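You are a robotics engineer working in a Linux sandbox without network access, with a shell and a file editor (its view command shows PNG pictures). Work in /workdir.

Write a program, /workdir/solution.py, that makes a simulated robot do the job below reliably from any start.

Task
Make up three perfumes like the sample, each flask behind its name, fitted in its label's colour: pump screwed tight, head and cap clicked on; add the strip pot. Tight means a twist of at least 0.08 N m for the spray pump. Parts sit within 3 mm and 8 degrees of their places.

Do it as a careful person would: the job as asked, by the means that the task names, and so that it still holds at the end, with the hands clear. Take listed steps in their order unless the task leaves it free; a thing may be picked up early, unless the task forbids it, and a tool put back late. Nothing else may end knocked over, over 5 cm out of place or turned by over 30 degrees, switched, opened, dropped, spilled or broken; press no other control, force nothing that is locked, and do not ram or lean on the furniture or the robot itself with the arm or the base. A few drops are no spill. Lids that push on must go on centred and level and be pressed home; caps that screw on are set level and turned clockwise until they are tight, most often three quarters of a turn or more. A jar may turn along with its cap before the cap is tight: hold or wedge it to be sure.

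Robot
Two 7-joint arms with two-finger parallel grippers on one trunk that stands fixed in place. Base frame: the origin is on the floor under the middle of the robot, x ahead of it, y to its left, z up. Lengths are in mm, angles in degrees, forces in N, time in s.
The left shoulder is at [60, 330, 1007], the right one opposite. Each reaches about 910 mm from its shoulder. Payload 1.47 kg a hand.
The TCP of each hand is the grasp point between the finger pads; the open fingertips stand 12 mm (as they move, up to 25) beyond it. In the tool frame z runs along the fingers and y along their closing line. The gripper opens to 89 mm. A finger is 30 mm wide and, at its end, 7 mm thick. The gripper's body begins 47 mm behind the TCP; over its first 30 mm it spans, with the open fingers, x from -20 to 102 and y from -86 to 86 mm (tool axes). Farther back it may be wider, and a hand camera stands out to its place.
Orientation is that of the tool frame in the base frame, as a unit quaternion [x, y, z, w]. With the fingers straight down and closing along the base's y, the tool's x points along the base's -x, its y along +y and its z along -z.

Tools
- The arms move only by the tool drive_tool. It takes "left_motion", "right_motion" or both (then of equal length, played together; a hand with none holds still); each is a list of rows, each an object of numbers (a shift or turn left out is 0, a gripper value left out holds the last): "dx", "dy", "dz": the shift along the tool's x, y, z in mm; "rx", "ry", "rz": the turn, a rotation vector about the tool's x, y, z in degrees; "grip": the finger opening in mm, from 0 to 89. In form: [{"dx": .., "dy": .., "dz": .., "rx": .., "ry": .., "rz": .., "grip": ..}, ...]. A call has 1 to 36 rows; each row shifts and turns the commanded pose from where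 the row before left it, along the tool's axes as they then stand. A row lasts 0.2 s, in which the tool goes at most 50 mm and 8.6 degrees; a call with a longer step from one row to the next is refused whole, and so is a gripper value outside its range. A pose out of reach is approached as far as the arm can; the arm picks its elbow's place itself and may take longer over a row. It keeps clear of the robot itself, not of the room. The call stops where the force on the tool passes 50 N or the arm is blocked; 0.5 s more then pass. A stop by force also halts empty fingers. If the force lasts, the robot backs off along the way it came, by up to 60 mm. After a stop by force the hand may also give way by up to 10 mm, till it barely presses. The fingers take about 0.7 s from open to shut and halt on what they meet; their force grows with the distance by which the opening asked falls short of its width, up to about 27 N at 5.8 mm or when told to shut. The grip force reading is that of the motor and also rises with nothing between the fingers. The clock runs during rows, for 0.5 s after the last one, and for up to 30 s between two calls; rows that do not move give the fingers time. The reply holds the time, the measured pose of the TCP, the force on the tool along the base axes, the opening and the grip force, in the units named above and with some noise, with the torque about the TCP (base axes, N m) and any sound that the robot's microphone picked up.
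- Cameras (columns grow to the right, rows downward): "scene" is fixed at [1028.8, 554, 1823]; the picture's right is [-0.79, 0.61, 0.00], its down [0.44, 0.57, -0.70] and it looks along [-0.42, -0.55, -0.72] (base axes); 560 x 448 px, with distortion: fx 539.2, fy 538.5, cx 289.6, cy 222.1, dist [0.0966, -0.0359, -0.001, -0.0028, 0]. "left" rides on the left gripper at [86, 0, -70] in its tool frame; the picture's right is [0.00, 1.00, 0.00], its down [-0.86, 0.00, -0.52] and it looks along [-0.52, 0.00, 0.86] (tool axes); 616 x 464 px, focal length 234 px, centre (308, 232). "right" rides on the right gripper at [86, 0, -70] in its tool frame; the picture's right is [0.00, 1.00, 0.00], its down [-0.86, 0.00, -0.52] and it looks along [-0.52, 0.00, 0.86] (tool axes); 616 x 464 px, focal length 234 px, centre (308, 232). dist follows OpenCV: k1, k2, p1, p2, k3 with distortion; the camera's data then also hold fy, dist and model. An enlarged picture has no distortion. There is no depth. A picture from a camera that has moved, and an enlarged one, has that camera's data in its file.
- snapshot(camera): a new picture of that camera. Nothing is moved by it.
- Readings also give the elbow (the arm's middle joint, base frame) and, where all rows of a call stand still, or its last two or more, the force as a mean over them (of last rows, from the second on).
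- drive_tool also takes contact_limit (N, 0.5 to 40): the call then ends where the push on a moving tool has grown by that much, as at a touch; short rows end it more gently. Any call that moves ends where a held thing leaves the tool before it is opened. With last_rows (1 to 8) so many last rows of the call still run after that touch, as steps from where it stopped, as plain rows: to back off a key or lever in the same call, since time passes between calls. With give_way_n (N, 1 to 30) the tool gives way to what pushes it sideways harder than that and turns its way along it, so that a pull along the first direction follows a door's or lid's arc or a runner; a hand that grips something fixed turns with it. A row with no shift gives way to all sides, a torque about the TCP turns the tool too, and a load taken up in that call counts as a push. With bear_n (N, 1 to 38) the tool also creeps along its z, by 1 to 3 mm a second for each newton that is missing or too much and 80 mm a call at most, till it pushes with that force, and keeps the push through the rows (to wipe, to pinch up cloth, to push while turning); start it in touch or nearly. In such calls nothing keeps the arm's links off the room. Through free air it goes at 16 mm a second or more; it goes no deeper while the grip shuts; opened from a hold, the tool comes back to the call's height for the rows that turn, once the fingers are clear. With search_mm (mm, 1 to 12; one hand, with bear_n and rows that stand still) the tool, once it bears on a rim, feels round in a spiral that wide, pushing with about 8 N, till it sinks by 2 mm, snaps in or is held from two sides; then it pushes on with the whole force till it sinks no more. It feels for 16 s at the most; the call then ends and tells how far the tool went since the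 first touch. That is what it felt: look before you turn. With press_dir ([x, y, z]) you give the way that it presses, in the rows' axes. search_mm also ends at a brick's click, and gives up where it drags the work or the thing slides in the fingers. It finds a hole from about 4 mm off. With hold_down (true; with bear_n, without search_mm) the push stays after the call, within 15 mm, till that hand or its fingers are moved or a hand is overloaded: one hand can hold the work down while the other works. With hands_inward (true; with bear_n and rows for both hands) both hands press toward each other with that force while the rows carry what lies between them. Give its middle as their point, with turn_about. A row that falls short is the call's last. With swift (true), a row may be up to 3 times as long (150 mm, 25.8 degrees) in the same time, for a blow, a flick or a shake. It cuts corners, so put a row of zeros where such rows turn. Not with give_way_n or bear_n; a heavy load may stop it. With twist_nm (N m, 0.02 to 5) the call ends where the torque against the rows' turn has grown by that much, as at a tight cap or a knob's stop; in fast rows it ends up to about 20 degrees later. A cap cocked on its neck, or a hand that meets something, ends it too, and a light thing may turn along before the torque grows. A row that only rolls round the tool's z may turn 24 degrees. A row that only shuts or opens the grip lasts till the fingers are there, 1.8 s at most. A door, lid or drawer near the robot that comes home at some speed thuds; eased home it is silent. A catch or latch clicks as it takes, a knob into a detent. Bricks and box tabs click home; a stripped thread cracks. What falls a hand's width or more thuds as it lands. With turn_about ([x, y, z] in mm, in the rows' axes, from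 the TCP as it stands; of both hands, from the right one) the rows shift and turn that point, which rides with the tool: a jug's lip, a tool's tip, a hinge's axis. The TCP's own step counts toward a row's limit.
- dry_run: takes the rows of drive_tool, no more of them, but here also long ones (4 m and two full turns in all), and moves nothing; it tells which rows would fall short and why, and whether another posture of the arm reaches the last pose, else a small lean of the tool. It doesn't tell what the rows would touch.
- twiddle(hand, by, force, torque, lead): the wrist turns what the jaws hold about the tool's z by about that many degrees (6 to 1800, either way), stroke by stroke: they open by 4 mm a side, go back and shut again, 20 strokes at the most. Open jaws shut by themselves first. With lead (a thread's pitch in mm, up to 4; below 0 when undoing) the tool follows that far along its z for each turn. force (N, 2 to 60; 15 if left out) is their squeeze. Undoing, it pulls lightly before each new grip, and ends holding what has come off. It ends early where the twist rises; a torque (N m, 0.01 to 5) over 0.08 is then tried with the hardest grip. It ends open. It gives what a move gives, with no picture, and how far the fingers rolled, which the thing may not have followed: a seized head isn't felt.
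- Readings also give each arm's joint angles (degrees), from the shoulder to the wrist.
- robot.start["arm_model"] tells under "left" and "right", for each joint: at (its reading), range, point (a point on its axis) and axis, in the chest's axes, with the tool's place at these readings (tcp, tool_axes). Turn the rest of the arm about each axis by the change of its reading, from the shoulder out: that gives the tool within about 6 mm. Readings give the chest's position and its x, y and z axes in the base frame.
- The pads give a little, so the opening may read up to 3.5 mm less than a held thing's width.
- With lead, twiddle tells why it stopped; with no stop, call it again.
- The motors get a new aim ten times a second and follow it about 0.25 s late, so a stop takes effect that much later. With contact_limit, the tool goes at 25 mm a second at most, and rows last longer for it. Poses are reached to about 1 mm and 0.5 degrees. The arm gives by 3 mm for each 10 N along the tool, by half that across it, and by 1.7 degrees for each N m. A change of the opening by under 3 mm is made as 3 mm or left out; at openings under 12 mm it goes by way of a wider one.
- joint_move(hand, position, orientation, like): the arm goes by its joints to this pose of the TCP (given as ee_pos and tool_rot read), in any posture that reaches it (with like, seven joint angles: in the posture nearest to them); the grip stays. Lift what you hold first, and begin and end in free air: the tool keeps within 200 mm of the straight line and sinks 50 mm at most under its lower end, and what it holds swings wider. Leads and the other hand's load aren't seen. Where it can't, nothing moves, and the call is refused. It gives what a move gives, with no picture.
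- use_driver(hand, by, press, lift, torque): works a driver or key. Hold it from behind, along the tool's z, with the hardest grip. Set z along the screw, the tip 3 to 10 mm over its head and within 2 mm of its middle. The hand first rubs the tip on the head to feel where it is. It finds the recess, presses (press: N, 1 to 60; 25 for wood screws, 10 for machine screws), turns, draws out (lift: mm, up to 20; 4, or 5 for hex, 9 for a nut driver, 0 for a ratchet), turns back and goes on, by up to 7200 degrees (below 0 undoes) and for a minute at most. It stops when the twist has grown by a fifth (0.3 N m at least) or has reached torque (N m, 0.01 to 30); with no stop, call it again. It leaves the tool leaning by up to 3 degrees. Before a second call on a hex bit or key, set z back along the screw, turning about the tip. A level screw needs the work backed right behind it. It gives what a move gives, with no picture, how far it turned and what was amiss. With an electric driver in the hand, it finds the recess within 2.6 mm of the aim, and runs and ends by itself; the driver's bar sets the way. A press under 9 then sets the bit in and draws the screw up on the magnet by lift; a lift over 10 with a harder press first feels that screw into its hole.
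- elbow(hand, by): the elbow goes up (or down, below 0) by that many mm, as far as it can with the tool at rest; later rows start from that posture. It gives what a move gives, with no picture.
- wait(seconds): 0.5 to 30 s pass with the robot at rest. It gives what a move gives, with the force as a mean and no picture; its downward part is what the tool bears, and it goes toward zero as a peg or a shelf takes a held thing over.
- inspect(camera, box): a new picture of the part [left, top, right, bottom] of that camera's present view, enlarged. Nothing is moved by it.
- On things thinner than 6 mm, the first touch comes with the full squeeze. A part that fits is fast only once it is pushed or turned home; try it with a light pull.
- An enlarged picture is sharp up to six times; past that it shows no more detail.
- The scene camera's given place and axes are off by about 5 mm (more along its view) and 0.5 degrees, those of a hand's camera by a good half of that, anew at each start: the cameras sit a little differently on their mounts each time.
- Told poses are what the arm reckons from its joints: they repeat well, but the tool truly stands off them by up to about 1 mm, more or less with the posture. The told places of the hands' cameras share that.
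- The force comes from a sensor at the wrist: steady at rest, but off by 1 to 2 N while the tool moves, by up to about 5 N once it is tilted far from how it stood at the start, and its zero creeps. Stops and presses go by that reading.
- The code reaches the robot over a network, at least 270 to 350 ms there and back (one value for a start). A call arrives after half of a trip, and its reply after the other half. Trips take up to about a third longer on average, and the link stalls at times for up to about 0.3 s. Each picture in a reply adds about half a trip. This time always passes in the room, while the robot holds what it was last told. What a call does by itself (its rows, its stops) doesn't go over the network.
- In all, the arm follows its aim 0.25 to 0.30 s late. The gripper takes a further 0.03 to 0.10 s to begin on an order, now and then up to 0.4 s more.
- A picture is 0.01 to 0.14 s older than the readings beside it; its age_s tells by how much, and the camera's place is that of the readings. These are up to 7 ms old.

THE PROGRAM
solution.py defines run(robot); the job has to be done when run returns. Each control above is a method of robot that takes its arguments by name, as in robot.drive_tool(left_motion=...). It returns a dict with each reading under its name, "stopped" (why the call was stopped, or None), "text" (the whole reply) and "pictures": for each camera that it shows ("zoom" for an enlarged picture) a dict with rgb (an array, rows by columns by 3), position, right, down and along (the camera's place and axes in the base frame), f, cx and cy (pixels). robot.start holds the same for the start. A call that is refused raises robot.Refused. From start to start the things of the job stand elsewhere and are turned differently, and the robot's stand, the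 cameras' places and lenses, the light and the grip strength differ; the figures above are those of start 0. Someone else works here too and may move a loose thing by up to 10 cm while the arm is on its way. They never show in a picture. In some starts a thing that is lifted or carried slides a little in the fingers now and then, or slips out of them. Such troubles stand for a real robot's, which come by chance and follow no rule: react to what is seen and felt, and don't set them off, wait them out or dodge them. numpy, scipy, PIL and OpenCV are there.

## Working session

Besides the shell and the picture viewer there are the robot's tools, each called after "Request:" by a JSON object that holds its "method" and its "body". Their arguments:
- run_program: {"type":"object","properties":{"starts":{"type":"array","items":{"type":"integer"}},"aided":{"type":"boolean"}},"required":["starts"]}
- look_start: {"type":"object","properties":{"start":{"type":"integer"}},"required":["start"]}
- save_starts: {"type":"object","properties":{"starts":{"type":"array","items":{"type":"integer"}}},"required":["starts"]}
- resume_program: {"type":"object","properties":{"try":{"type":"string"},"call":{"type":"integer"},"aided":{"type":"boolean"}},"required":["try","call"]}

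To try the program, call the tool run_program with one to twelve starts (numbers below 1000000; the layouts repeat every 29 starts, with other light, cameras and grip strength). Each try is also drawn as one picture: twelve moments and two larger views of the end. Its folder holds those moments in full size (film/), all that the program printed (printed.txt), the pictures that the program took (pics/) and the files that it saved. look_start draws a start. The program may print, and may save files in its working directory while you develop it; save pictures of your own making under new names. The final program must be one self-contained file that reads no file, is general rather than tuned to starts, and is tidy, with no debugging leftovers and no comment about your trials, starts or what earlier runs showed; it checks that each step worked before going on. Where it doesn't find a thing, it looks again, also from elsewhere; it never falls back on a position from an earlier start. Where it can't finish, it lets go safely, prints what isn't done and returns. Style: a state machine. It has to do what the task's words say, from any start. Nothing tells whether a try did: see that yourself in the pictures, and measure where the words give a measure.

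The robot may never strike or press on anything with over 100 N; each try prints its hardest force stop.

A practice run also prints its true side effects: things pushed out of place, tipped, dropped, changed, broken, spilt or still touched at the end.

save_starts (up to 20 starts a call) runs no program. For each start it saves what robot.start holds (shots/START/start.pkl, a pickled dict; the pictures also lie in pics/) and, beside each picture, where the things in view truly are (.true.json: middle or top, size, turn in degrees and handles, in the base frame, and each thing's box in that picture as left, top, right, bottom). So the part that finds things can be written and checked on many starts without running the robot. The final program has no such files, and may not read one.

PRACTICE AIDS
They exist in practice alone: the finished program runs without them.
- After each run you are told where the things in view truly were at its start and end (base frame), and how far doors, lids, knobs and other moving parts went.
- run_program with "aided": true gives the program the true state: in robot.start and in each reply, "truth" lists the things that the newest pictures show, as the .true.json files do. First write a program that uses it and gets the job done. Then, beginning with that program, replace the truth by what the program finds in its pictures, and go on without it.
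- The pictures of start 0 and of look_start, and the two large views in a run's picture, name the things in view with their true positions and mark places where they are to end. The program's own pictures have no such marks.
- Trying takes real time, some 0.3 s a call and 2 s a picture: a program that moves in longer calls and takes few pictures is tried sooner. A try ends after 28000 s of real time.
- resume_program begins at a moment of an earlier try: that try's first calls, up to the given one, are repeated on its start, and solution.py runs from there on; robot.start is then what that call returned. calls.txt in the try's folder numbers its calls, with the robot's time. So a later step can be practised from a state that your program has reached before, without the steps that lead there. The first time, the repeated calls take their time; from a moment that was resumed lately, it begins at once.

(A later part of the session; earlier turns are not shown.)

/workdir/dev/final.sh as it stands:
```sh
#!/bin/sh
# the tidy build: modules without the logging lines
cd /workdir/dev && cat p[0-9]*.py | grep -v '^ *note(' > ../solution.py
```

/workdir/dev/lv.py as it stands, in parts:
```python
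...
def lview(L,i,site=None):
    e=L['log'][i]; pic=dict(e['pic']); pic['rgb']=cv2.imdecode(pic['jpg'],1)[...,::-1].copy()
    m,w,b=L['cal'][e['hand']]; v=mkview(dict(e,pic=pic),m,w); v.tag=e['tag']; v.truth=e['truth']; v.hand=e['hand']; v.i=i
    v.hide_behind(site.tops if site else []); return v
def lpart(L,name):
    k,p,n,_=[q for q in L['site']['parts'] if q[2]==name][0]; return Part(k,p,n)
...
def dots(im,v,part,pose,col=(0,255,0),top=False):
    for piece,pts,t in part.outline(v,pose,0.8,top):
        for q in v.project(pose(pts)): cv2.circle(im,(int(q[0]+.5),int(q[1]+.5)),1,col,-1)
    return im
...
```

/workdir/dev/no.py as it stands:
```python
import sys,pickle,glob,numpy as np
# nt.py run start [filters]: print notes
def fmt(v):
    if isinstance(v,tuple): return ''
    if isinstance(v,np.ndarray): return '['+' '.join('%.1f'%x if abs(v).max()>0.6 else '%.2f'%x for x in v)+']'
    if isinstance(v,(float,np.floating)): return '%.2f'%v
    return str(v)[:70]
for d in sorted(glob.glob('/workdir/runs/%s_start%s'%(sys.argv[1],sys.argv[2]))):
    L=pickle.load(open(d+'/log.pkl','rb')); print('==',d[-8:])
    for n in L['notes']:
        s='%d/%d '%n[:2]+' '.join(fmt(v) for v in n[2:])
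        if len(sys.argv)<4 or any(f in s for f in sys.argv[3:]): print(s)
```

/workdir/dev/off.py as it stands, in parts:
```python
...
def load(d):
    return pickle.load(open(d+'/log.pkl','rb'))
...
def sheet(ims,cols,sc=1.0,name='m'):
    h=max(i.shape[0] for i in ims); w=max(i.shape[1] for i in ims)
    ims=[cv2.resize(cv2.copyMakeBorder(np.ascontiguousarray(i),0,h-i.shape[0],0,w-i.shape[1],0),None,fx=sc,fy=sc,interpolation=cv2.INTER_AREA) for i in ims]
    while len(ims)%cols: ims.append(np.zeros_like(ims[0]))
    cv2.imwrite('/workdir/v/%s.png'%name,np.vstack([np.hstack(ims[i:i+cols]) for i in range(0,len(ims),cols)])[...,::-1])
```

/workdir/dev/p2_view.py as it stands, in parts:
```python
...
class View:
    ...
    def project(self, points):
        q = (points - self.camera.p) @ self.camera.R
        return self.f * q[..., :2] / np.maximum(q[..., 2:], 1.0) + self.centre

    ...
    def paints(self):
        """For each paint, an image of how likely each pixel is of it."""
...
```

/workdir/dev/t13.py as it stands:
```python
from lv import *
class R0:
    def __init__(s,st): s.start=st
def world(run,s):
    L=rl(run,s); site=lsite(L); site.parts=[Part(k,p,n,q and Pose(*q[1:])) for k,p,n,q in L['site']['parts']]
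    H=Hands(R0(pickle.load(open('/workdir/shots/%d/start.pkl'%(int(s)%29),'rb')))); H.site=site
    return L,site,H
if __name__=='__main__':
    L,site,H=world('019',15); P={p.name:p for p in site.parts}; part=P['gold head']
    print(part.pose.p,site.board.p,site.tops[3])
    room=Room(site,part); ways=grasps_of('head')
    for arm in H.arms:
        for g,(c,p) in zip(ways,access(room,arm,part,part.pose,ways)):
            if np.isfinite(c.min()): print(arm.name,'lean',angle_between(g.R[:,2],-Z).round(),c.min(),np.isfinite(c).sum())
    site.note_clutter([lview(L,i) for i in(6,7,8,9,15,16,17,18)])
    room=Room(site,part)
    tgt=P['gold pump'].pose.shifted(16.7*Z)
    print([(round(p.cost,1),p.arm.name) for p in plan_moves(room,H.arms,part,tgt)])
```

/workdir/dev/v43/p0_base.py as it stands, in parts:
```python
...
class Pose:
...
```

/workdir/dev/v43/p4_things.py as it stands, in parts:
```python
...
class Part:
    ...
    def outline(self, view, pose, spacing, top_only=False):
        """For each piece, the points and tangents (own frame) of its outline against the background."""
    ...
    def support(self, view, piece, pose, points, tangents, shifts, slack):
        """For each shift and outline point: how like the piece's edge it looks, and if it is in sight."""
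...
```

View /workdir/v/m.png

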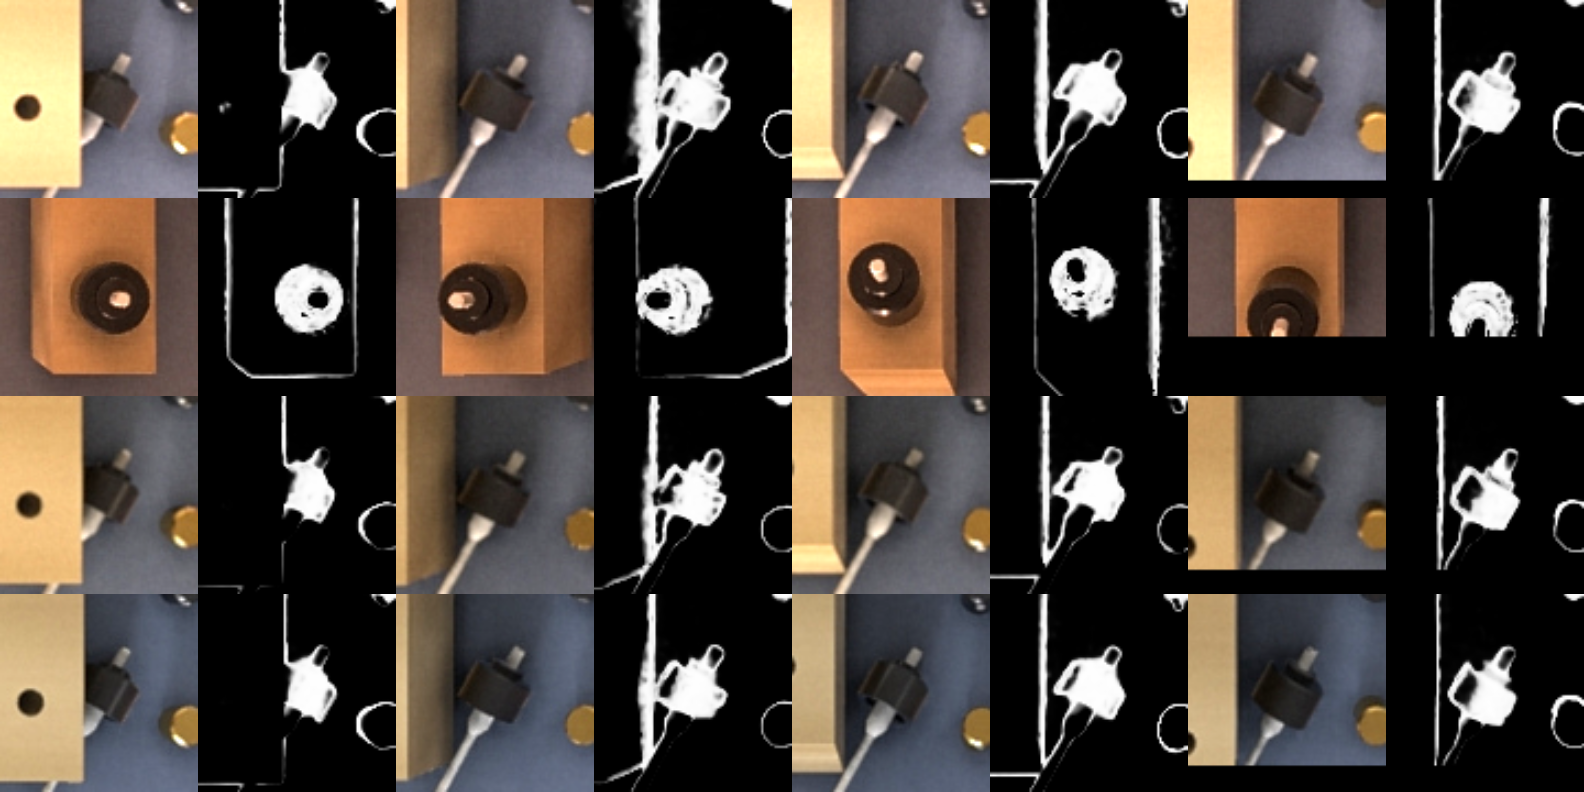

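Request:
{"method": "run_program", "body": {"starts": [1081,1046,1073,1031,1041,1003,1034,1051,1006,18,207,209], "aided": true}}

```text
start 1081: the program ran to its end; ended at 150 s after 95 calls; force stops 0; side effects: none; picture: runs/030_start1081/film.png
truly, at the start (base frame, mm): iris flask middle [666.0, 190.0, 799.0], turned -75.0 degrees; cedar flask middle [745.0, 194.0, 799.0], turned 107.0 degrees; rose flask middle [615.0, 206.0, 799.0], turned 78.0 degrees; strip pot middle [763.0, -363.0, 775.0], turned 4.0 degrees; spray pump middle [733.0, -190.0, 805.0], turned -90.0 degrees; spray head middle [587.0, -255.0, 774.0], turned -90.0 degrees; flask cap middle [736.0, 268.0, 786.0], turned -90.0 degrees; spray pump middle [597.0, -190.0, 805.0], turned -90.0 degrees; spray head middle [637.0, -255.0, 774.0], turned -90.0 degrees; flask cap middle [666.0, 268.0, 786.0], turned -90.0 degrees; spray pump middle [665.0, -190.0, 805.0], turned -90.0 degrees; spray head middle [685.0, -242.0, 774.0], turned -116.0 degrees; flask cap middle [603.0, 283.0, 783.0], turned 97.0 degrees; perfume stand middle [643.0, 0.0, 779.0], turned -90.0 degrees; craft board middle [665.0, 0.0, 787.0], turned -90.0 degrees; sample spray middle [753.0, 32.0, 818.0], turned -90.0 degrees
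truly, at the end (base frame, mm): iris flask middle [666.0, 190.0, 799.0], turned -75.0 degrees; cedar flask middle [745.0, 194.0, 799.0], turned 107.0 degrees; rose flask middle [615.0, 206.0, 799.0], turned 78.0 degrees; strip pot middle [763.0, -363.0, 775.0], turned 4.0 degrees; spray pump middle [733.0, -190.0, 805.0], turned -90.0 degrees; spray head middle [587.0, -255.0, 774.0], turned -90.0 degrees; flask cap middle [736.0, 268.0, 786.0], turned -90.0 degrees; spray pump middle [597.0, -190.0, 805.0], turned -90.0 degrees; spray head middle [637.0, -255.0, 774.0], turned -90.0 degrees; flask cap middle [666.0, 268.0, 786.0], turned -90.0 degrees; spray pump middle [665.0, -190.0, 805.0], turned -90.0 degrees; spray head middle [685.0, -242.0, 774.0], turned -116.0 degrees; flask cap middle [603.0, 283.0, 783.0], turned 97.0 degrees; mask spatula middle [840.0, -329.0, 763.0], turned -90.0 degrees; colour swatch tile middle [855.0, -470.0, 764.0], turned -90.0 degrees; right bench drawer middle [727.0, -392.0, 653.0], slid to 0.0 (shut 0.0, open 280.0)
truly, parts that move: palette lid turns from 0 (shut) to 115 (open) degrees: -0 at the start, -0 to -0 on the way, -0 at the end; right bench drawer slides from 0 (shut) to 280 (open) mm: 0 at the start, 0 to 0 on the way, 0 at the end
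calls 95 t 149.1 cpu 27

start 1046: the program ran to its end; ended at 158 s after 96 calls; force stops 0; side effects: none; picture: runs/030_start1046/film.png
truly, at the start (base frame, mm): iris flask middle [716.0, 90.0, 799.0], turned -75.0 degrees; cedar flask middle [799.0, 93.0, 799.0], turned -9.0 degrees; rose flask middle [646.0, 90.0, 799.0], turned -82.0 degrees; strip pot middle [633.0, -393.0, 809.0], turned 82.0 degrees; spray pump middle [783.0, -290.0, 805.0], turned -90.0 degrees; spray head middle [637.0, -355.0, 774.0], turned -90.0 degrees; flask cap middle [786.0, 168.0, 786.0], turned -90.0 degrees; spray pump middle [647.0, -290.0, 805.0], turned -90.0 degrees; flask cap middle [734.0, 170.0, 782.0], turned -144.0 degrees; spray pump middle [715.0, -290.0, 805.0], turned -90.0 degrees; flask cap middle [641.0, 151.0, 782.0], turned 174.0 degrees; perfume stand middle [692.0, -100.0, 779.0], turned -90.0 degrees
truly, at the end (base frame, mm): iris flask middle [716.0, 90.0, 799.0], turned -75.0 degrees; cedar flask middle [799.0, 93.0, 799.0], turned -9.0 degrees; rose flask middle [646.0, 90.0, 799.0], turned -82.0 degrees; strip pot middle [633.0, -393.0, 809.0], turned 82.0 degrees; spray pump middle [783.0, -290.0, 805.0], turned -90.0 degrees; spray head middle [637.0, -355.0, 774.0], turned -90.0 degrees; flask cap middle [786.0, 168.0, 786.0], turned -90.0 degrees; spray pump middle [647.0, -290.0, 805.0], turned -90.0 degrees; spray head middle [687.0, -355.0, 774.0], turned -90.0 degrees; flask cap middle [734.0, 170.0, 782.0], turned -144.0 degrees; spray pump middle [715.0, -290.0, 805.0], turned -90.0 degrees; spray head middle [737.0, -355.0, 774.0], turned -90.0 degrees; flask cap middle [641.0, 151.0, 782.0], turned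 174.0 degrees; craft board middle [715.0, -100.0, 787.0], turned -90.0 degrees; perfume stand middle [692.0, -100.0, 779.0], turned -90.0 degrees; right bench drawer middle [777.0, -492.0, 653.0], slid to 0.0 (shut 0.0, open 280.0)
truly, parts that move: palette lid turns from 0 (shut) to 115 (open) degrees: -0 at the start, -0 to -0 on the way, -0 at the end; middle bench drawer slides from 0 (shut) to 280 (open) mm: 0 at the start, 0 to 0 on the way, 0 at the end; right bench drawer slides from 0 (shut) to 280 (open) mm: 0 at the start, 0 to 0 on the way, 0 at the end
calls 96 t 156.9 cpu 27

start 1073: the program ran to its end; ended at 156 s after 95 calls; force stops 0; side effects: none; picture: runs/030_start1073/film.png
truly, at the start (base frame, mm): iris flask middle [667.0, 51.0, 799.0], turned 59.0 degrees; cedar flask middle [736.0, 40.0, 799.0], turned -110.0 degrees; rose flask middle [590.0, 56.0, 799.0], turned 17.0 degrees; strip pot middle [675.0, -462.0, 809.0], turned -55.0 degrees; spray pump middle [733.0, -340.0, 805.0], turned -90.0 degrees; spray head middle [587.0, -405.0, 774.0], turned -90.0 degrees; flask cap middle [736.0, 118.0, 786.0], turned -90.0 degrees; spray pump middle [597.0, -340.0, 805.0], turned -90.0 degrees; flask cap middle [666.0, 118.0, 786.0], turned -90.0 degrees; spray pump middle [665.0, -340.0, 805.0], turned -90.0 degrees; flask cap middle [596.0, 118.0, 786.0], turned -90.0 degrees
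truly, at the end (base frame, mm): iris flask middle [667.0, 51.0, 799.0], turned 59.0 degrees; cedar flask middle [736.0, 40.0, 799.0], turned -110.0 degrees; rose flask middle [590.0, 56.0, 799.0], turned 17.0 degrees; strip pot middle [675.0, -462.0, 809.0], turned -55.0 degrees; spray pump middle [733.0, -340.0, 805.0], turned -90.0 degrees; spray head middle [587.0, -405.0, 774.0], turned -90.0 degrees; flask cap middle [736.0, 118.0, 786.0], turned -90.0 degrees; spray pump middle [597.0, -340.0, 805.0], turned -90.0 degrees; spray head middle [640.0, -389.0, 774.0], turned -63.0 degrees; flask cap middle [666.0, 118.0, 786.0], turned -90.0 degrees; spray pump middle [665.0, -340.0, 805.0], turned -90.0 degrees; spray head middle [701.0, -387.0, 774.0], turned 16.0 degrees; flask cap middle [596.0, 118.0, 786.0], turned -90.0 degrees; mask spatula middle [840.0, -479.0, 763.0], turned -90.0 degrees; right bench drawer middle [727.0, -542.0, 653.0], slid to 0.0 (shut 0.0, open 280.0); craft board middle [665.0, -150.0, 787.0], turned -90.0 degrees
truly, parts that move: middle bench drawer slides from 0 (shut) to 280 (open) mm: 0 at the start, 0 to 0 on the way, 0 at the end; palette lid turns from 0 (shut) to 115 (open) degrees: -0 at the start, -0 to -0 on the way, -0 at the end; right bench drawer slides from 0 (shut) to 280 (open) mm: 0 at the start, 0 to 0 on the way, 0 at the end
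calls 95 t 154.9 cpu 26

start 1031: the program ran to its end; ended at 150 s after 95 calls; force stops 0; side effects: none; picture: runs/030_start1031/film.png
truly, at the start (base frame, mm): iris flask middle [671.0, 80.0, 799.0], turned 133.0 degrees; cedar flask middle [736.0, 90.0, 799.0], turned -110.0 degrees; rose flask middle [596.0, 90.0, 799.0], turned -82.0 degrees; strip pot middle [730.0, -237.0, 809.0], turned 144.0 degrees; spray pump middle [733.0, -290.0, 805.0], turned -90.0 degrees; spray head middle [587.0, -355.0, 774.0], turned -90.0 degrees; flask cap middle [736.0, 168.0, 786.0], turned -90.0 degrees; spray pump middle [597.0, -290.0, 805.0], turned -90.0 degrees; spray head middle [637.0, -355.0, 774.0], turned -90.0 degrees; flask cap middle [652.0, 170.0, 782.0], turned 11.0 degrees; spray pump middle [665.0, -290.0, 805.0], turned -90.0 degrees; spray head middle [687.0, -355.0, 774.0], turned -90.0 degrees; flask cap middle [596.0, 187.0, 782.0], turned -2.0 degrees
truly, at the end (base frame, mm): iris flask middle [671.0, 80.0, 799.0], turned 133.0 degrees; cedar flask middle [736.0, 90.0, 799.0], turned -110.0 degrees; rose flask middle [596.0, 90.0, 799.0], turned -82.0 degrees; strip pot middle [730.0, -237.0, 809.0], turned 144.0 degrees; spray pump middle [733.0, -290.0, 805.0], turned -90.0 degrees; spray head middle [587.0, -355.0, 774.0], turned -90.0 degrees; flask cap middle [736.0, 168.0, 786.0], turned -90.0 degrees; spray pump middle [597.0, -290.0, 805.0], turned -90.0 degrees; spray head middle [637.0, -355.0, 774.0], turned -90.0 degrees; flask cap middle [652.0, 170.0, 782.0], turned 11.0 degrees; spray pump middle [665.0, -290.0, 805.0], turned -90.0 degrees; spray head middle [687.0, -355.0, 774.0], turned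 -90.0 degrees; flask cap middle [596.0, 187.0, 782.0], turned -2.0 degrees; craft board middle [665.0, -100.0, 787.0], turned -90.0 degrees; perfume stand middle [642.0, -100.0, 779.0], turned -90.0 degrees; mask spatula middle [840.0, -429.0, 763.0], turned -90.0 degrees
truly, parts that move: palette lid turns from 0 (shut) to 115 (open) degrees: -0 at the start, -0 to -0 on the way, -0 at the end; right bench drawer slides from 0 (shut) to 280 (open) mm: 0 at the start, 0 to 0 on the way, 0 at the end
calls 95 t 149.6 cpu 28

start 1041: the program ran to its end; ended at 155 s after 99 calls; force stops 0; side effects: none; picture: runs/030_start1041/film.png
truly, at the start (base frame, mm): iris flask middle [616.0, 140.0, 799.0], turned -75.0 degrees; cedar flask middle [686.0, 140.0, 799.0], turned -110.0 degrees; rose flask middle [546.0, 140.0, 799.0], turned -82.0 degrees; strip pot middle [674.0, -340.0, 809.0], turned -85.0 degrees; spray pump middle [683.0, -240.0, 805.0], turned -90.0 degrees; spray head middle [537.0, -305.0, 774.0], turned -90.0 degrees; flask cap middle [686.0, 218.0, 786.0], turned -90.0 degrees; spray pump middle [529.0, -218.0, 779.0], turned 35.0 degrees; spray head middle [587.0, -305.0, 774.0], turned -90.0 degrees; flask cap middle [616.0, 218.0, 786.0], turned -90.0 degrees; spray pump middle [615.0, -240.0, 805.0], turned -90.0 degrees; spray head middle [637.0, -305.0, 774.0], turned -90.0 degrees; flask cap middle [536.0, 221.0, 782.0], turned -107.0 degrees; nail polish cap middle [760.0, 361.0, 799.0], turned -88.0 degrees; nail polish cap middle [762.0, 407.0, 799.0], turned -102.0 degrees; nail polish bottle middle [760.0, 361.0, 782.0], turned -88.0 degrees
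truly, at the end (base frame, mm): iris flask middle [616.0, 140.0, 799.0], turned -75.0 degrees; cedar flask middle [686.0, 140.0, 799.0], turned -110.0 degrees; rose flask middle [546.0, 140.0, 799.0], turned -82.0 degrees; strip pot middle [674.0, -340.0, 809.0], turned -85.0 degrees; spray pump middle [683.0, -240.0, 805.0], turned -90.0 degrees; spray head middle [537.0, -305.0, 774.0], turned -90.0 degrees; flask cap middle [686.0, 218.0, 786.0], turned -90.0 degrees; spray pump middle [529.0, -218.0, 779.0], turned 35.0 degrees; spray head middle [587.0, -305.0, 774.0], turned -90.0 degrees; flask cap middle [616.0, 218.0, 786.0], turned -90.0 degrees; spray pump middle [615.0, -240.0, 805.0], turned -90.0 degrees; spray head middle [637.0, -305.0, 774.0], turned -90.0 degrees; flask cap middle [536.0, 221.0, 782.0], turned -107.0 degrees; mask spatula middle [790.0, -379.0, 763.0], turned -90.0 degrees; craft board middle [615.0, -50.0, 787.0], turned -90.0 degrees; face cloth middle [828.0, -218.0, 761.0], its own corners [[755.0, -139.0, 761.0], [751.0, -287.0, 761.0], [898.0, -295.0, 761.0], [902.0, -147.0, 762.0]], 100% lying open
truly, parts that move: palette lid turns from 0 (shut) to 115 (open) degrees: -0 at the start, -0 to -0 on the way, -0 at the end
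black pump 0.62 False
calls 99 t 154.1 cpu 28

start 1003: the program ran to its end; ended at 146 s after 95 calls; force stops 0; side effects: none; picture: runs/030_start1003/film.png
truly, at the start (base frame, mm): iris flask middle [666.0, 140.0, 799.0], turned -75.0 degrees; cedar flask middle [736.0, 140.0, 799.0], turned -110.0 degrees; rose flask middle [596.0, 140.0, 799.0], turned -82.0 degrees; strip pot middle [701.0, -425.0, 775.0], turned 2.0 degrees; spray pump middle [733.0, -240.0, 805.0], turned -90.0 degrees; spray head middle [574.0, -316.0, 774.0], turned 7.0 degrees; flask cap middle [721.0, 209.0, 782.0], turned 134.0 degrees; spray pump middle [597.0, -240.0, 805.0], turned -90.0 degrees; spray head middle [637.0, -305.0, 774.0], turned -90.0 degrees; flask cap middle [666.0, 218.0, 786.0], turned -90.0 degrees; spray pump middle [665.0, -240.0, 805.0], turned -90.0 degrees; flask cap middle [596.0, 218.0, 786.0], turned -90.0 degrees
truly, at the end (base frame, mm): iris flask middle [666.0, 140.0, 799.0], turned -75.0 degrees; cedar flask middle [736.0, 140.0, 799.0], turned -110.0 degrees; rose flask middle [596.0, 140.0, 799.0], turned -82.0 degrees; strip pot middle [701.0, -425.0, 775.0], turned 2.0 degrees; spray pump middle [733.0, -240.0, 805.0], turned -90.0 degrees; spray head middle [574.0, -316.0, 774.0], turned 7.0 degrees; flask cap middle [721.0, 209.0, 782.0], turned 134.0 degrees; spray pump middle [597.0, -240.0, 805.0], turned -90.0 degrees; spray head middle [637.0, -305.0, 774.0], turned -90.0 degrees; flask cap middle [666.0, 218.0, 786.0], turned -90.0 degrees; spray pump middle [665.0, -240.0, 805.0], turned -90.0 degrees; spray head middle [687.0, -305.0, 774.0], turned -90.0 degrees; flask cap middle [596.0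, 218.0, 786.0], turned -90.0 degrees; mask spatula middle [840.0, -379.0, 763.0], turned -90.0 degrees; right bench drawer middle [727.0, -442.0, 653.0], slid to 0.0 (shut 0.0, open 280.0); colour swatch tile middle [855.0, -520.0, 764.0], turned -90.0 degrees
truly, parts that move: palette lid turns from 0 (shut) to 115 (open) degrees: -0 at the start, -0 to -0 on the way, -0 at the end; middle bench drawer slides from 0 (shut) to 280 (open) mm: 0 at the start, 0 to 0 on the way, 0 at the end; right bench drawer slides from 0 (shut) to 280 (open) mm: 0 at the start, 0 to 0 on the way, 0 at the end
calls 95 t 145.4 cpu 27

start 1034: the program ran to its end; ended at 152 s after 95 calls; force stops 0; side effects: none; picture: runs/030_start1034/film.png
truly, at the start (base frame, mm): iris flask middle [666.0, 140.0, 799.0], turned -75.0 degrees; cedar flask middle [736.0, 140.0, 799.0], turned -110.0 degrees; rose flask middle [587.0, 132.0, 799.0], turned -58.0 degrees; strip pot middle [850.0, -247.0, 775.0], turned -94.0 degrees; spray pump middle [733.0, -240.0, 805.0], turned -90.0 degrees; spray head middle [590.0, -290.0, 774.0], turned -82.0 degrees; flask cap middle [736.0, 218.0, 786.0], turned -90.0 degrees; spray pump middle [597.0, -240.0, 805.0], turned -90.0 degrees; spray head middle [637.0, -305.0, 774.0], turned -90.0 degrees; flask cap middle [666.0, 218.0, 786.0], turned -90.0 degrees; spray pump middle [665.0, -240.0, 805.0], turned -90.0 degrees; flask cap middle [583.0, 228.0, 782.0], turned -164.0 degrees
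truly, at the end (base frame, mm): iris flask middle [666.0, 140.0, 799.0], turned -75.0 degrees; cedar flask middle [736.0, 140.0, 799.0], turned -110.0 degrees; rose flask middle [587.0, 132.0, 799.0], turned -58.0 degrees; strip pot middle [850.0, -247.0, 775.0], turned -94.0 degrees; spray pump middle [733.0, -240.0, 805.0], turned -90.0 degrees; spray head middle [590.0, -290.0, 774.0], turned -82.0 degrees; flask cap middle [736.0, 218.0, 786.0], turned -90.0 degrees; spray pump middle [597.0, -240.0, 805.0], turned -90.0 degrees; spray head middle [637.0, -305.0, 774.0], turned -90.0 degrees; flask cap middle [666.0, 218.0, 786.0], turned -90.0 degrees; spray pump middle [665.0, -240.0, 805.0], turned -90.0 degrees; spray head middle [684.0, -295.0, 774.0], turned -117.0 degrees; flask cap middle [583.0, 228.0, 782.0], turned -164.0 degrees; craft board middle [665.0, -50.0, 787.0], turned -90.0 degrees; perfume stand middle [642.0, -50.0, 779.0], turned -90.0 degrees; mask spatula middle [840.0, -379.0, 763.0], turned -90.0 degrees
truly, parts that move: palette lid turns from 0 (shut) to 115 (open) degrees: -0 at the start, -0 to -0 on the way, -0 at the end; middle bench drawer slides from 0 (shut) to 280 (open) mm: 0 at the start, 0 to 0 on the way, 0 at the end; left bench drawer slides from 0 (shut) to 280 (open) mm: 0 at the start, 0 to 0 on the way, 0 at the end; face brush head turns from 0 (shut) to 360 (open) degrees: 0 at the start, 0 to 0 on the way, 0 at the end; right bench drawer slides from 0 (shut) to 280 (open) mm: 0 at the start, 0 to 0 on the way, 0 at the end
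calls 95 t 151.0 cpu 29

start 1051: the program ran to its end; ended at 151 s after 93 calls; force stops 0; side effects: none; picture: runs/030_start1051/film.png
truly, at the start (base frame, mm): iris flask middle [666.0, 140.0, 799.0], turned -75.0 degrees; cedar flask middle [736.0, 140.0, 799.0], turned -110.0 degrees; rose flask middle [596.0, 140.0, 799.0], turned -82.0 degrees; strip pot middle [776.0, -410.0, 801.0], turned 166.0 degrees; spray pump middle [733.0, -240.0, 805.0], turned -90.0 degrees; spray head middle [601.0, -288.0, 774.0], turned 63.0 degrees; flask cap middle [736.0, 218.0, 786.0], turned -90.0 degrees; spray pump middle [597.0, -240.0, 805.0], turned -90.0 degrees; spray head middle [637.0, -305.0, 774.0], turned -90.0 degrees; flask cap middle [657.0, 233.0, 782.0], turned -97.0 degrees; spray pump middle [665.0, -240.0, 805.0], turned -90.0 degrees; spray head middle [687.0, -305.0, 774.0], turned -90.0 degrees; flask cap middle [596.0, 218.0, 786.0], turned -90.0 degrees
truly, at the end (base frame, mm): iris flask middle [666.0, 140.0, 799.0], turned -75.0 degrees; cedar flask middle [736.0, 140.0, 799.0], turned -110.0 degrees; rose flask middle [596.0, 140.0, 799.0], turned -82.0 degrees; strip pot middle [776.0, -410.0, 801.0], turned 166.0 degrees; spray pump middle [733.0, -240.0, 805.0], turned -90.0 degrees; spray head middle [601.0, -288.0, 774.0], turned 63.0 degrees; flask cap middle [736.0, 218.0, 786.0], turned -90.0 degrees; spray pump middle [597.0, -240.0, 805.0], turned -90.0 degrees; spray head middle [637.0, -305.0, 774.0], turned -90.0 degrees; flask cap middle [657.0, 233.0, 782.0], turned -97.0 degrees; spray pump middle [665.0, -240.0, 805.0], turned -90.0 degrees; spray head middle [687.0, -305.0, 774.0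], turned -90.0 degrees; flask cap middle [596.0, 218.0, 786.0], turned -90.0 degrees; mask spatula middle [840.0, -379.0, 763.0], turned -90.0 degrees; colour swatch tile middle [855.0, -520.0, 764.0], turned -90.0 degrees; mask mixing cup middle [940.0, -395.0, 788.0], turned -90.0 degrees
truly, parts that move: palette lid turns from 0 (shut) to 115 (open) degrees: -0 at the start, -0 to -0 on the way, -0 at the end
calls 93 t 150.7 cpu 25

start 1006: the program ran to its end; ended at 156 s after 98 calls; force stops 0; side effects: none; picture: runs/030_start1006/film.png
truly, at the start (base frame, mm): iris flask middle [615.0, 240.0, 799.0], turned -75.0 degrees; cedar flask middle [685.0, 240.0, 799.0], turned -110.0 degrees; rose flask middle [545.0, 240.0, 799.0], turned -82.0 degrees; strip pot middle [685.0, -364.0, 801.0], turned 176.0 degrees; spray pump middle [684.0, -140.0, 805.0], turned -90.0 degrees; spray head middle [553.0, -203.0, 774.0], turned -28.0 degrees; flask cap middle [685.0, 318.0, 786.0], turned -90.0 degrees; spray pump middle [548.0, -140.0, 805.0], turned -90.0 degrees; spray head middle [588.0, -205.0, 774.0], turned -90.0 degrees; flask cap middle [605.0, 324.0, 782.0], turned -157.0 degrees; spray pump middle [604.0, -168.0, 779.0], turned 135.0 degrees; spray head middle [638.0, -205.0, 774.0], turned -90.0 degrees; flask cap middle [540.0, 335.0, 782.0], turned -75.0 degrees; perfume stand middle [593.0, 50.0, 779.0], turned -90.0 degrees; craft board middle [615.0, 50.0, 787.0], turned -90.0 degrees; sample spray middle [702.0, 82.0, 818.0], turned -90.0 degrees
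truly, at the end (base frame, mm): iris flask middle [615.0, 240.0, 799.0], turned -75.0 degrees; cedar flask middle [685.0, 240.0, 799.0], turned -110.0 degrees; rose flask middle [545.0, 240.0, 799.0], turned -82.0 degrees; strip pot middle [685.0, -364.0, 801.0], turned 176.0 degrees; spray pump middle [684.0, -140.0, 805.0], turned -90.0 degrees; spray head middle [553.0, -203.0, 774.0], turned -28.0 degrees; flask cap middle [685.0, 318.0, 786.0], turned -90.0 degrees; spray pump middle [548.0, -140.0, 805.0], turned -90.0 degrees; spray head middle [588.0, -205.0, 774.0], turned -90.0 degrees; flask cap middle [605.0, 324.0, 782.0], turned -157.0 degrees; spray pump middle [604.0, -168.0, 779.0], turned 135.0 degrees; spray head middle [638.0, -205.0, 774.0], turned -90.0 degrees; flask cap middle [540.0, 335.0, 782.0], turned -75.0 degrees; mask spatula middle [790.0, -279.0, 763.0], turned -90.0 degrees; colour swatch tile middle [805.0, -420.0, 764.0], turned -90.0 degrees; right bench drawer middle [678.0, -342.0, 653.0], slid to 0.0 (shut 0.0, open 280.0)
truly, parts that move: palette lid turns from 0 (shut) to 115 (open) degrees: -0 at the start, -0 to -0 on the way, -0 at the end; right bench drawer slides from 0 (shut) to 280 (open) mm: 0 at the start, 0 to 0 on the way, 0 at the end
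calls 98 t 155.1 cpu 29

start 18: the program ran to its end; ended at 148 s after 92 calls; force stops 0; side effects: none; picture: runs/030_start18/film.png
truly, at the start (base frame, mm): iris flask middle [615.0, 90.0, 799.0], turned -75.0 degrees; cedar flask middle [691.0, 79.0, 799.0], turned 12.0 degrees; rose flask middle [553.0, 75.0, 799.0], turned -78.0 degrees; strip pot middle [720.0, -404.0, 809.0], turned -164.0 degrees; spray pump middle [684.0, -290.0, 805.0], turned -90.0 degrees; spray head middle [538.0, -355.0, 774.0], turned -90.0 degrees; flask cap middle [686.0, 168.0, 786.0], turned -90.0 degrees; spray pump middle [548.0, -290.0, 805.0], turned -90.0 degrees; spray head middle [588.0, -355.0, 774.0], turned -90.0 degrees; flask cap middle [616.0, 168.0, 786.0], turned -90.0 degrees; spray pump middle [616.0, -290.0, 805.0], turned -90.0 degrees; flask cap middle [546.0, 168.0, 786.0], turned -90.0 degrees; nail polish cap middle [760.0, 311.0, 799.0], turned -88.0 degrees; nail polish cap middle [762.0, 357.0, 799.0], turned -102.0 degrees; nail polish bottle middle [760.0, 311.0, 782.0], turned -88.0 degrees; tool pot middle [795.0, 260.0, 810.0], turned -90.0 degrees
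truly, at the end (base frame, mm): iris flask middle [615.0, 90.0, 799.0], turned -75.0 degrees; cedar flask middle [691.0, 79.0, 799.0], turned 12.0 degrees; rose flask middle [553.0, 75.0, 799.0], turned -78.0 degrees; strip pot middle [720.0, -404.0, 809.0], turned -164.0 degrees; spray pump middle [684.0, -290.0, 805.0], turned -90.0 degrees; spray head middle [538.0, -355.0, 774.0], turned -90.0 degrees; flask cap middle [686.0, 168.0, 786.0], turned -90.0 degrees; spray pump middle [548.0, -290.0, 805.0], turned -90.0 degrees; spray head middle [588.0, -355.0, 774.0], turned -90.0 degrees; flask cap middle [616.0, 168.0, 786.0], turned -90.0 degrees; spray pump middle [616.0, -290.0, 805.0], turned -90.0 degrees; spray head middle [638.0, -355.0, 774.0], turned -90.0 degrees; flask cap middle [546.0, 168.0, 786.0], turned -90.0 degrees; mask spatula middle [790.0, -429.0, 763.0], turned -90.0 degrees; face cloth middle [828.0, -268.0, 761.0], its own corners [[755.0, -189.0, 761.0], [751.0, -336.0, 761.0], [898.0, -344.0, 761.0], [902.0, -197.0, 762.0]], 100% lying open; face brush head middle [919.0, -335.0, 874.0], turned to 0.0 degrees (shut 0.0, open 360.0)
truly, parts that move: palette lid turns from 0 (shut) to 115 (open) degrees: -0 at the start, -0 to -0 on the way, -0 at the end; middle bench drawer slides from 0 (shut) to 280 (open) mm: 0 at the start, 0 to 0 on the way, 0 at the end; right bench drawer slides from 0 (shut) to 280 (open) mm: 0 at the start, 0 to 0 on the way, 0 at the end; face brush head turns from 0 (shut) to 360 (open) degrees: 0 at the start, 0 to 0 on the way, 0 at the end
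calls 92 t 147.2 cpu 28

start 207: the program ran to its end; ended at 157 s after 95 calls; force stops 0; side effects: none; picture: runs/030_start207/film.png
truly, at the start (base frame, mm): iris flask middle [616.0, 140.0, 799.0], turned -75.0 degrees; cedar flask middle [670.0, 139.0, 799.0], turned 11.0 degrees; rose flask middle [563.0, 155.0, 799.0], turned 173.0 degrees; strip pot middle [708.0, -367.0, 809.0], turned 46.0 degrees; spray pump middle [683.0, -240.0, 805.0], turned -90.0 degrees; spray head middle [540.0, -317.0, 774.0], turned -15.0 degrees; flask cap middle [686.0, 218.0, 786.0], turned -90.0 degrees; spray pump middle [547.0, -240.0, 805.0], turned -90.0 degrees; spray head middle [587.0, -305.0, 774.0], turned -90.0 degrees; flask cap middle [630.0, 223.0, 782.0], turned 46.0 degrees; spray pump middle [629.0, -271.0, 779.0], turned 133.0 degrees; spray head middle [637.0, -305.0, 774.0], turned -90.0 degrees; flask cap middle [546.0, 218.0, 786.0], turned -90.0 degrees; perfume stand middle [592.0, -50.0, 779.0], turned -90.0 degrees; craft board middle [615.0, -50.0, 787.0], turned -90.0 degrees; sample spray middle [702.0, -18.0, 818.0], turned -90.0 degrees
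truly, at the end (base frame, mm): iris flask middle [616.0, 140.0, 799.0], turned -75.0 degrees; cedar flask middle [670.0, 139.0, 799.0], turned 11.0 degrees; rose flask middle [563.0, 155.0, 799.0], turned 173.0 degrees; strip pot middle [708.0, -367.0, 809.0], turned 46.0 degrees; spray pump middle [683.0, -240.0, 805.0], turned -90.0 degrees; spray head middle [540.0, -317.0, 774.0], turned -15.0 degrees; flask cap middle [686.0, 218.0, 786.0], turned -90.0 degrees; spray pump middle [547.0, -240.0, 805.0], turned -90.0 degrees; spray head middle [587.0, -305.0, 774.0], turned -90.0 degrees; flask cap middle [630.0, 223.0, 782.0], turned 46.0 degrees; spray pump middle [629.0, -271.0, 779.0], turned 133.0 degrees; spray head middle [637.0, -305.0, 774.0], turned -90.0 degrees; flask cap middle [546.0, 218.0, 786.0], turned -90.0 degrees; mask spatula middle [790.0, -379.0, 763.0], turned -90.0 degrees; colour swatch tile middle [805.0, -520.0, 764.0], turned -90.0 degrees; mask mixing cup middle [890.0, -395.0, 788.0], turned -90.0 degrees
truly, parts that move: palette lid turns from 0 (shut) to 115 (open) degrees: -0 at the start, -0 to -0 on the way, -0 at the end
calls 95 t 156.6 cpu 30

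start 209: the program ran to its end; ended at 145 s after 95 calls; force stops 0; side effects: none; picture: runs/030_start209/film.png
truly, at the start (base frame, mm): iris flask middle [616.0, 140.0, 799.0], turned -75.0 degrees; cedar flask middle [686.0, 140.0, 799.0], turned -110.0 degrees; rose flask middle [546.0, 140.0, 799.0], turned -82.0 degrees; strip pot middle [516.0, -346.0, 809.0], turned 78.0 degrees; spray pump middle [683.0, -240.0, 805.0], turned -90.0 degrees; spray head middle [537.0, -305.0, 774.0], turned -90.0 degrees; flask cap middle [686.0, 218.0, 786.0], turned -90.0 degrees; spray pump middle [535.0, -267.0, 779.0], turned 84.0 degrees; spray head middle [587.0, -305.0, 774.0], turned -90.0 degrees; flask cap middle [616.0, 218.0, 786.0], turned -90.0 degrees; spray pump middle [631.0, -265.0, 779.0], turned 140.0 degrees; spray head middle [637.0, -305.0, 774.0], turned -90.0 degrees; flask cap middle [546.0, 218.0, 786.0], turned -90.0 degrees; wiping sponge middle [800.0, -640.0, 775.0]; glass cleaner trigger middle [895.0, -650.0, 925.0], turned to -0.0 degrees (shut 0.0, open 22.0); colour swatch tile middle [805.0, -520.0, 764.0], turned -90.0 degrees
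truly, at the end (base frame, mm): iris flask middle [616.0, 140.0, 799.0], turned -75.0 degrees; cedar flask middle [686.0, 140.0, 799.0], turned -110.0 degrees; rose flask middle [546.0, 140.0, 799.0], turned -82.0 degrees; strip pot middle [516.0, -346.0, 809.0], turned 78.0 degrees; spray pump middle [683.0, -240.0, 805.0], turned -90.0 degrees; spray head middle [537.0, -305.0, 774.0], turned -90.0 degrees; flask cap middle [686.0, 218.0, 786.0], turned -90.0 degrees; spray pump middle [535.0, -267.0, 779.0], turned 84.0 degrees; spray head middle [587.0, -305.0, 774.0], turned -90.0 degrees; flask cap middle [616.0, 218.0, 786.0], turned -90.0 degrees; spray pump middle [631.0, -265.0, 779.0], turned 140.0 degrees; spray head middle [637.0, -305.0, 774.0], turned -90.0 degrees; flask cap middle [546.0, 218.0, 786.0], turned -90.0 degrees; craft board middle [615.0, -50.0, 787.0], turned -90.0 degrees; perfume stand middle [592.0, -50.0, 779.0], turned -90.0 degrees; right bench drawer middle [677.0, -442.0, 653.0], slid to 0.0 (shut 0.0, open 280.0)
truly, parts that move: glass cleaner trigger turns from 0 (shut) to 22 (open) degrees: -0 at the start, -0 to -0 on the way, -0 at the end; palette lid turns from 0 (shut) to 115 (open) degrees: -0 at the start, -0 to -0 on the way, -0 at the end; face brush head turns from 0 (shut) to 360 (open) degrees: 0 at the start, 0 to 0 on the way, 0 at the end; right bench drawer slides from 0 (shut) to 280 (open) mm: 0 at the start, 0 to 0 on the way, 0 at the end
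calls 95 t 144.5 cpu 30
```

```bash
cd /workdir/dev; ./final.sh; cat > t30.py <<'EOF'
from t13 import *
import collections
T=collections.defaultdict(list);F=collections.defaultdict(list);K=collections.defaultdict(list)
for d in sorted(glob.glob('/workdir/runs/%s_start*'%sys.argv[1])):
    run,s=d.split('/')[-1].split('_start'); L=pickle.load(open(d+'/log.pkl','rb'))
    off=[n for n in L['notes'] if n[2]=='offers'][0][3]
    tr={tuple(t['centre']):t for e in L['log'] for t in e['truth'] or [] if 'centre' in t}
    print(s,[ (h[0],L['cal'][h][1].round().astype(int).tolist()) for h in L['cal']],[round(n[-1],2) for n in L['notes'] if n[2]=='calibrated'],[n[3].reshape(3,3).max(1).round(2).tolist() for n in L['notes'] if n[2]=='colours'])
    for name in {o[0] for o in off}:
        c=[o for o in off if o[0]==name and o[4]]
        if not c: print('MISSING',s,name); continue
        c=c[0]; T[name].append((float(c[1]),s))
        dist=min(np.linalg.norm(np.array(k[:2])-c[2][:2]) for k,t in tr.items() if name.split()[-1] in t['name'])
        if dist>(20 if name.split()[-1] in('pump','pot') else 3): print('OFF',s,name,dist)
        f=[o for o in off if o[0]==name and np.linalg.norm(np.array(o[2])-c[2])>20]
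        if f: o=max(f,key=lambda o:o[1]); F[name].append((float(o[1]),s,[int(x) for x in o[2]]))
    for n in L['notes']:
        if n[2]=='look': K[n[3]].append((round(float(n[4]),2),s))
for k in sorted(T): print(k,sorted(T[k])[:3],'| false',sorted(F[k])[::-1][:2],'| look',sorted(K[k])[:3])
EOF
python3 t30.py 030; python3 no.py 030 1041 "black pump"
```

```text
1003 [('l', [153, 160, 163]), ('r', [165, 156, 153])] [np.float64(0.71), np.float64(0.69)] [[0.82, 1.0, 0.94], [1.0, 1.0, 1.0]]
1006 [('l', [184, 172, 161]), ('r', [134, 121, 111])] [np.float64(0.69), np.float64(0.64)] [[0.75, 1.0, 0.91], [1.0, 1.0, 1.0]]
1031 [('l', [168, 154, 133]), ('r', [215, 157, 119])] [np.float64(0.72), np.float64(0.68)] [[0.85, 1.0, 1.0], [0.53, 1.0, 1.0]]
1034 [('l', [156, 139, 125]), ('r', [124, 107, 94])] [np.float64(0.7), np.float64(0.7)] [[0.82, 1.0, 0.96], [1.0, 1.0, 1.0]]
1041 [('l', [165, 161, 162]), ('r', [153, 161, 169])] [np.float64(0.72), np.float64(0.69)] [[0.79, 1.0, 1.0], [0.99, 1.0, 1.0]]
1046 [('l', [202, 188, 171]), ('r', [215, 197, 178])] [np.float64(0.71), np.float64(0.66)] [[0.83, 1.0, 1.0], [0.99, 1.0, 1.0]]
1051 [('l', [157, 153, 142]), ('r', [170, 164, 153])] [np.float64(0.71), np.float64(0.67)] [[0.84, 1.0, 0.99], [1.0, 1.0, 1.0]]
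1073 [('l', [196, 175, 158]), ('r', [201, 175, 152])] [np.float64(0.72), np.float64(0.66)] [[0.84, 1.0, 0.96], [1.0, 1.0, 1.0]]
OFF 1073 black cap 3.1622776601683795
OFF 1073 gold cap 3.1622776601683795
OFF 1073 sample 3.1622776601683795
OFF 1073 blue glass flask 3.1622776601683795
1081 [('l', [179, 182, 172]), ('r', [191, 177, 158])] [np.float64(0.7), np.float64(0.67)] [[0.83, 1.0, 0.96], [0.67, 1.0, 1.0]]
18 [('l', [215, 222, 222]), ('r', [173, 168, 160])] [np.float64(0.7), np.float64(0.66)] [[0.81, 1.0, 0.94], [0.99, 1.0, 1.0]]
207 [('l', [158, 148, 132]), ('r', [209, 146, 111])] [np.float64(0.73), np.float64(0.68)] [[0.83, 1.0, 0.96], [1.0, 1.0, 1.0]]
209 [('l', [183, 170, 157]), ('r', [273, 239, 215])] [np.float64(0.72), np.float64(0.67)] [[0.82, 1.0, 0.92], [0.95, 1.0, 1.0]]
black cap [(0.73, '1051'), (0.87, '1006'), (0.89, '1046')] | false [(0.6, '1006', [811, 490, 778]), (0.57, '1003', [860, 388, 778])] | look [(0.83, '1031'), (0.87, '1046'), (0.87, '1051')]
black head [(0.96, '1081'), (0.97, '1031'), (0.97, '1034')] | false [(0.73, '1081', [511, -426, 767]), (0.73, '1034', [510, -474, 767])] | look [(0.99, '1034'), (0.99, '1041'), (0.99, '1073')]
black pump [(0.8, '209'), (0.86, '1041'), (0.87, '1031')] | false [] | look [(0.62, '1041'), (0.91, '209'), (0.96, '1034')]
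blue glass flask [(0.78, '1031'), (0.79, '1003'), (0.79, '1041')] | false [(0.59, '1031', [897, 317, 779]), (0.57, '207', [856, 373, 773])] | look [(0.94, '1034'), (0.95, '1051'), (0.97, '1006')]
gold cap [(0.91, '1073'), (0.91, '209'), (0.92, '1006')] | false [(0.59, '1073', [803, 252, 778])] | look [(0.97, '1003')]
gold head [(0.97, '1031'), (0.97, '207'), (0.98, '1003')] | false [(0.71, '1006', [567, 159, 797]), (0.69, '1081', [617, 108, 797])] | look []
gold pump [(0.75, '207'), (0.75, '209'), (0.77, '1046')] | false [(0.43, '1046', [859, 310, 771])] | look [(0.92, '1034'), (0.92, '207'), (0.93, '1031')]
pink glass flask [(0.97, '1081'), (0.97, '209'), (0.98, '1003')] | false [] | look [(0.99, '1003'), (0.99, '1041'), (0.99, '209')]
red cap [(0.99, '1003'), (0.99, '1031'), (0.99, '1041')] | false [] | look [(1.0, '1006'), (1.0, '1031'), (1.0, '1034')]
red head [(0.98, '1046'), (0.99, '1003'), (0.99, '1006')] | false [(0.77, '1081', [806, 453, 767]), (0.76, '1006', [758, 506, 767])] | look []
red pump [(0.89, '1046'), (0.89, '1081'), (0.89, '207')] | false [(0.67, '1081', [809, 455, 771]), (0.63, '209', [766, 413, 771])] | look [(0.84, '207'), (0.88, '1006'), (0.92, '209')]
sample [(0.79, '1073'), (0.8, '1006'), (0.8, '1046')] | false [] | look []
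strip pot [(0.75, '1073'), (0.76, '209'), (0.77, '1046')] | false [(0.67, '207', [875, -116, 775]), (0.64, '1003', [905, -109, 775])] | look [(0.84, '1031'), (0.85, '1081'), (0.87, '1003')]
yellow glass flask [(0.92, '1003'), (0.92, '1046'), (0.92, '1073')] | false [] | look [(0.94, '1003'), (0.94, '1073'), (0.94, '18')]
== tart1041
87/24 look black pump 0.62 [-0.17 -0.39 -0.01] 
```

```bash
cd /workdir/dev; cat > t31.py <<'EOF'
from t13 import *
L,site,H=world('030',1041)
n=[n for n in L['notes'] if n[2]=='look' and n[3]=='black pump'][0]
v=lview(L,n[1],site); part=lpart(L,'black pump'); pose=Pose(*n[-1][1:])
im=np.clip(v.rgb*1.3,0,255).astype(np.uint8); a=dots(im.copy(),v,part,pose)
for piece,pts,t in part.outline(v,pose,2):
    m,s=part.support(v,piece,pose,pts,t,np.zeros((1,3)),1.0); print(piece.paint,len(pts),s.sum(),(m*s).sum()/max(s.sum(),1))
sheet([a,np.dstack([v.paints['black']]*3),np.dstack([v.paints['white']]*3)],3,0.8)
EOF
python3 t31.py
```

```text
own 24 15 0.9448232014973958
own 5 5 0.9031644821166992
white 7 7 0.4814973899296352
white 10 10 0.9208029747009278
white 35 35 0.9890379769461496
```

View /workdir/v/m.png

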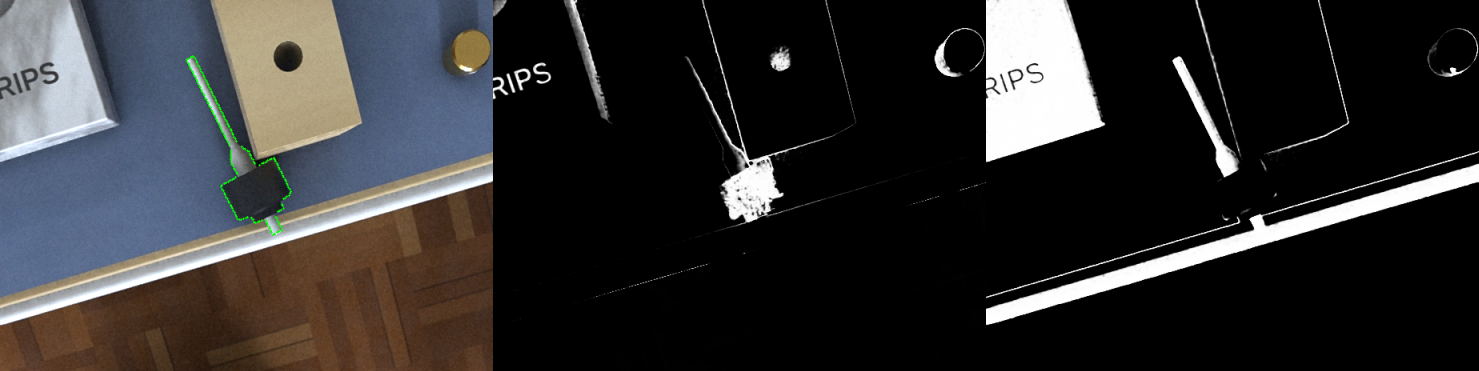

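```bash
cd /workdir/dev; cat >> t31.py <<'EOF'
for top in site.tops: cv2.polylines(a,[cv2.convexHull(v.project(top).round().astype(np.int32))],True,(255,0,0),1)
print(site.board.p,site.stand.p,v.camera.p)
sheet([a,np.dstack([np.clip(v.sight,0,255).astype(np.uint8)]*3)],2,1)
EOF
python3 t31.py
```

```text
own 24 15 0.9448232014973958
own 5 5 0.9031644821166992
white 7 7 0.4814973899296352
white 10 10 0.9208029747009278
white 35 35 0.9890379769461496
[614.91 -49.99 768.  ] [592.42 -49.98 789.99] [ 515.26 -217.72 1009.58]
```

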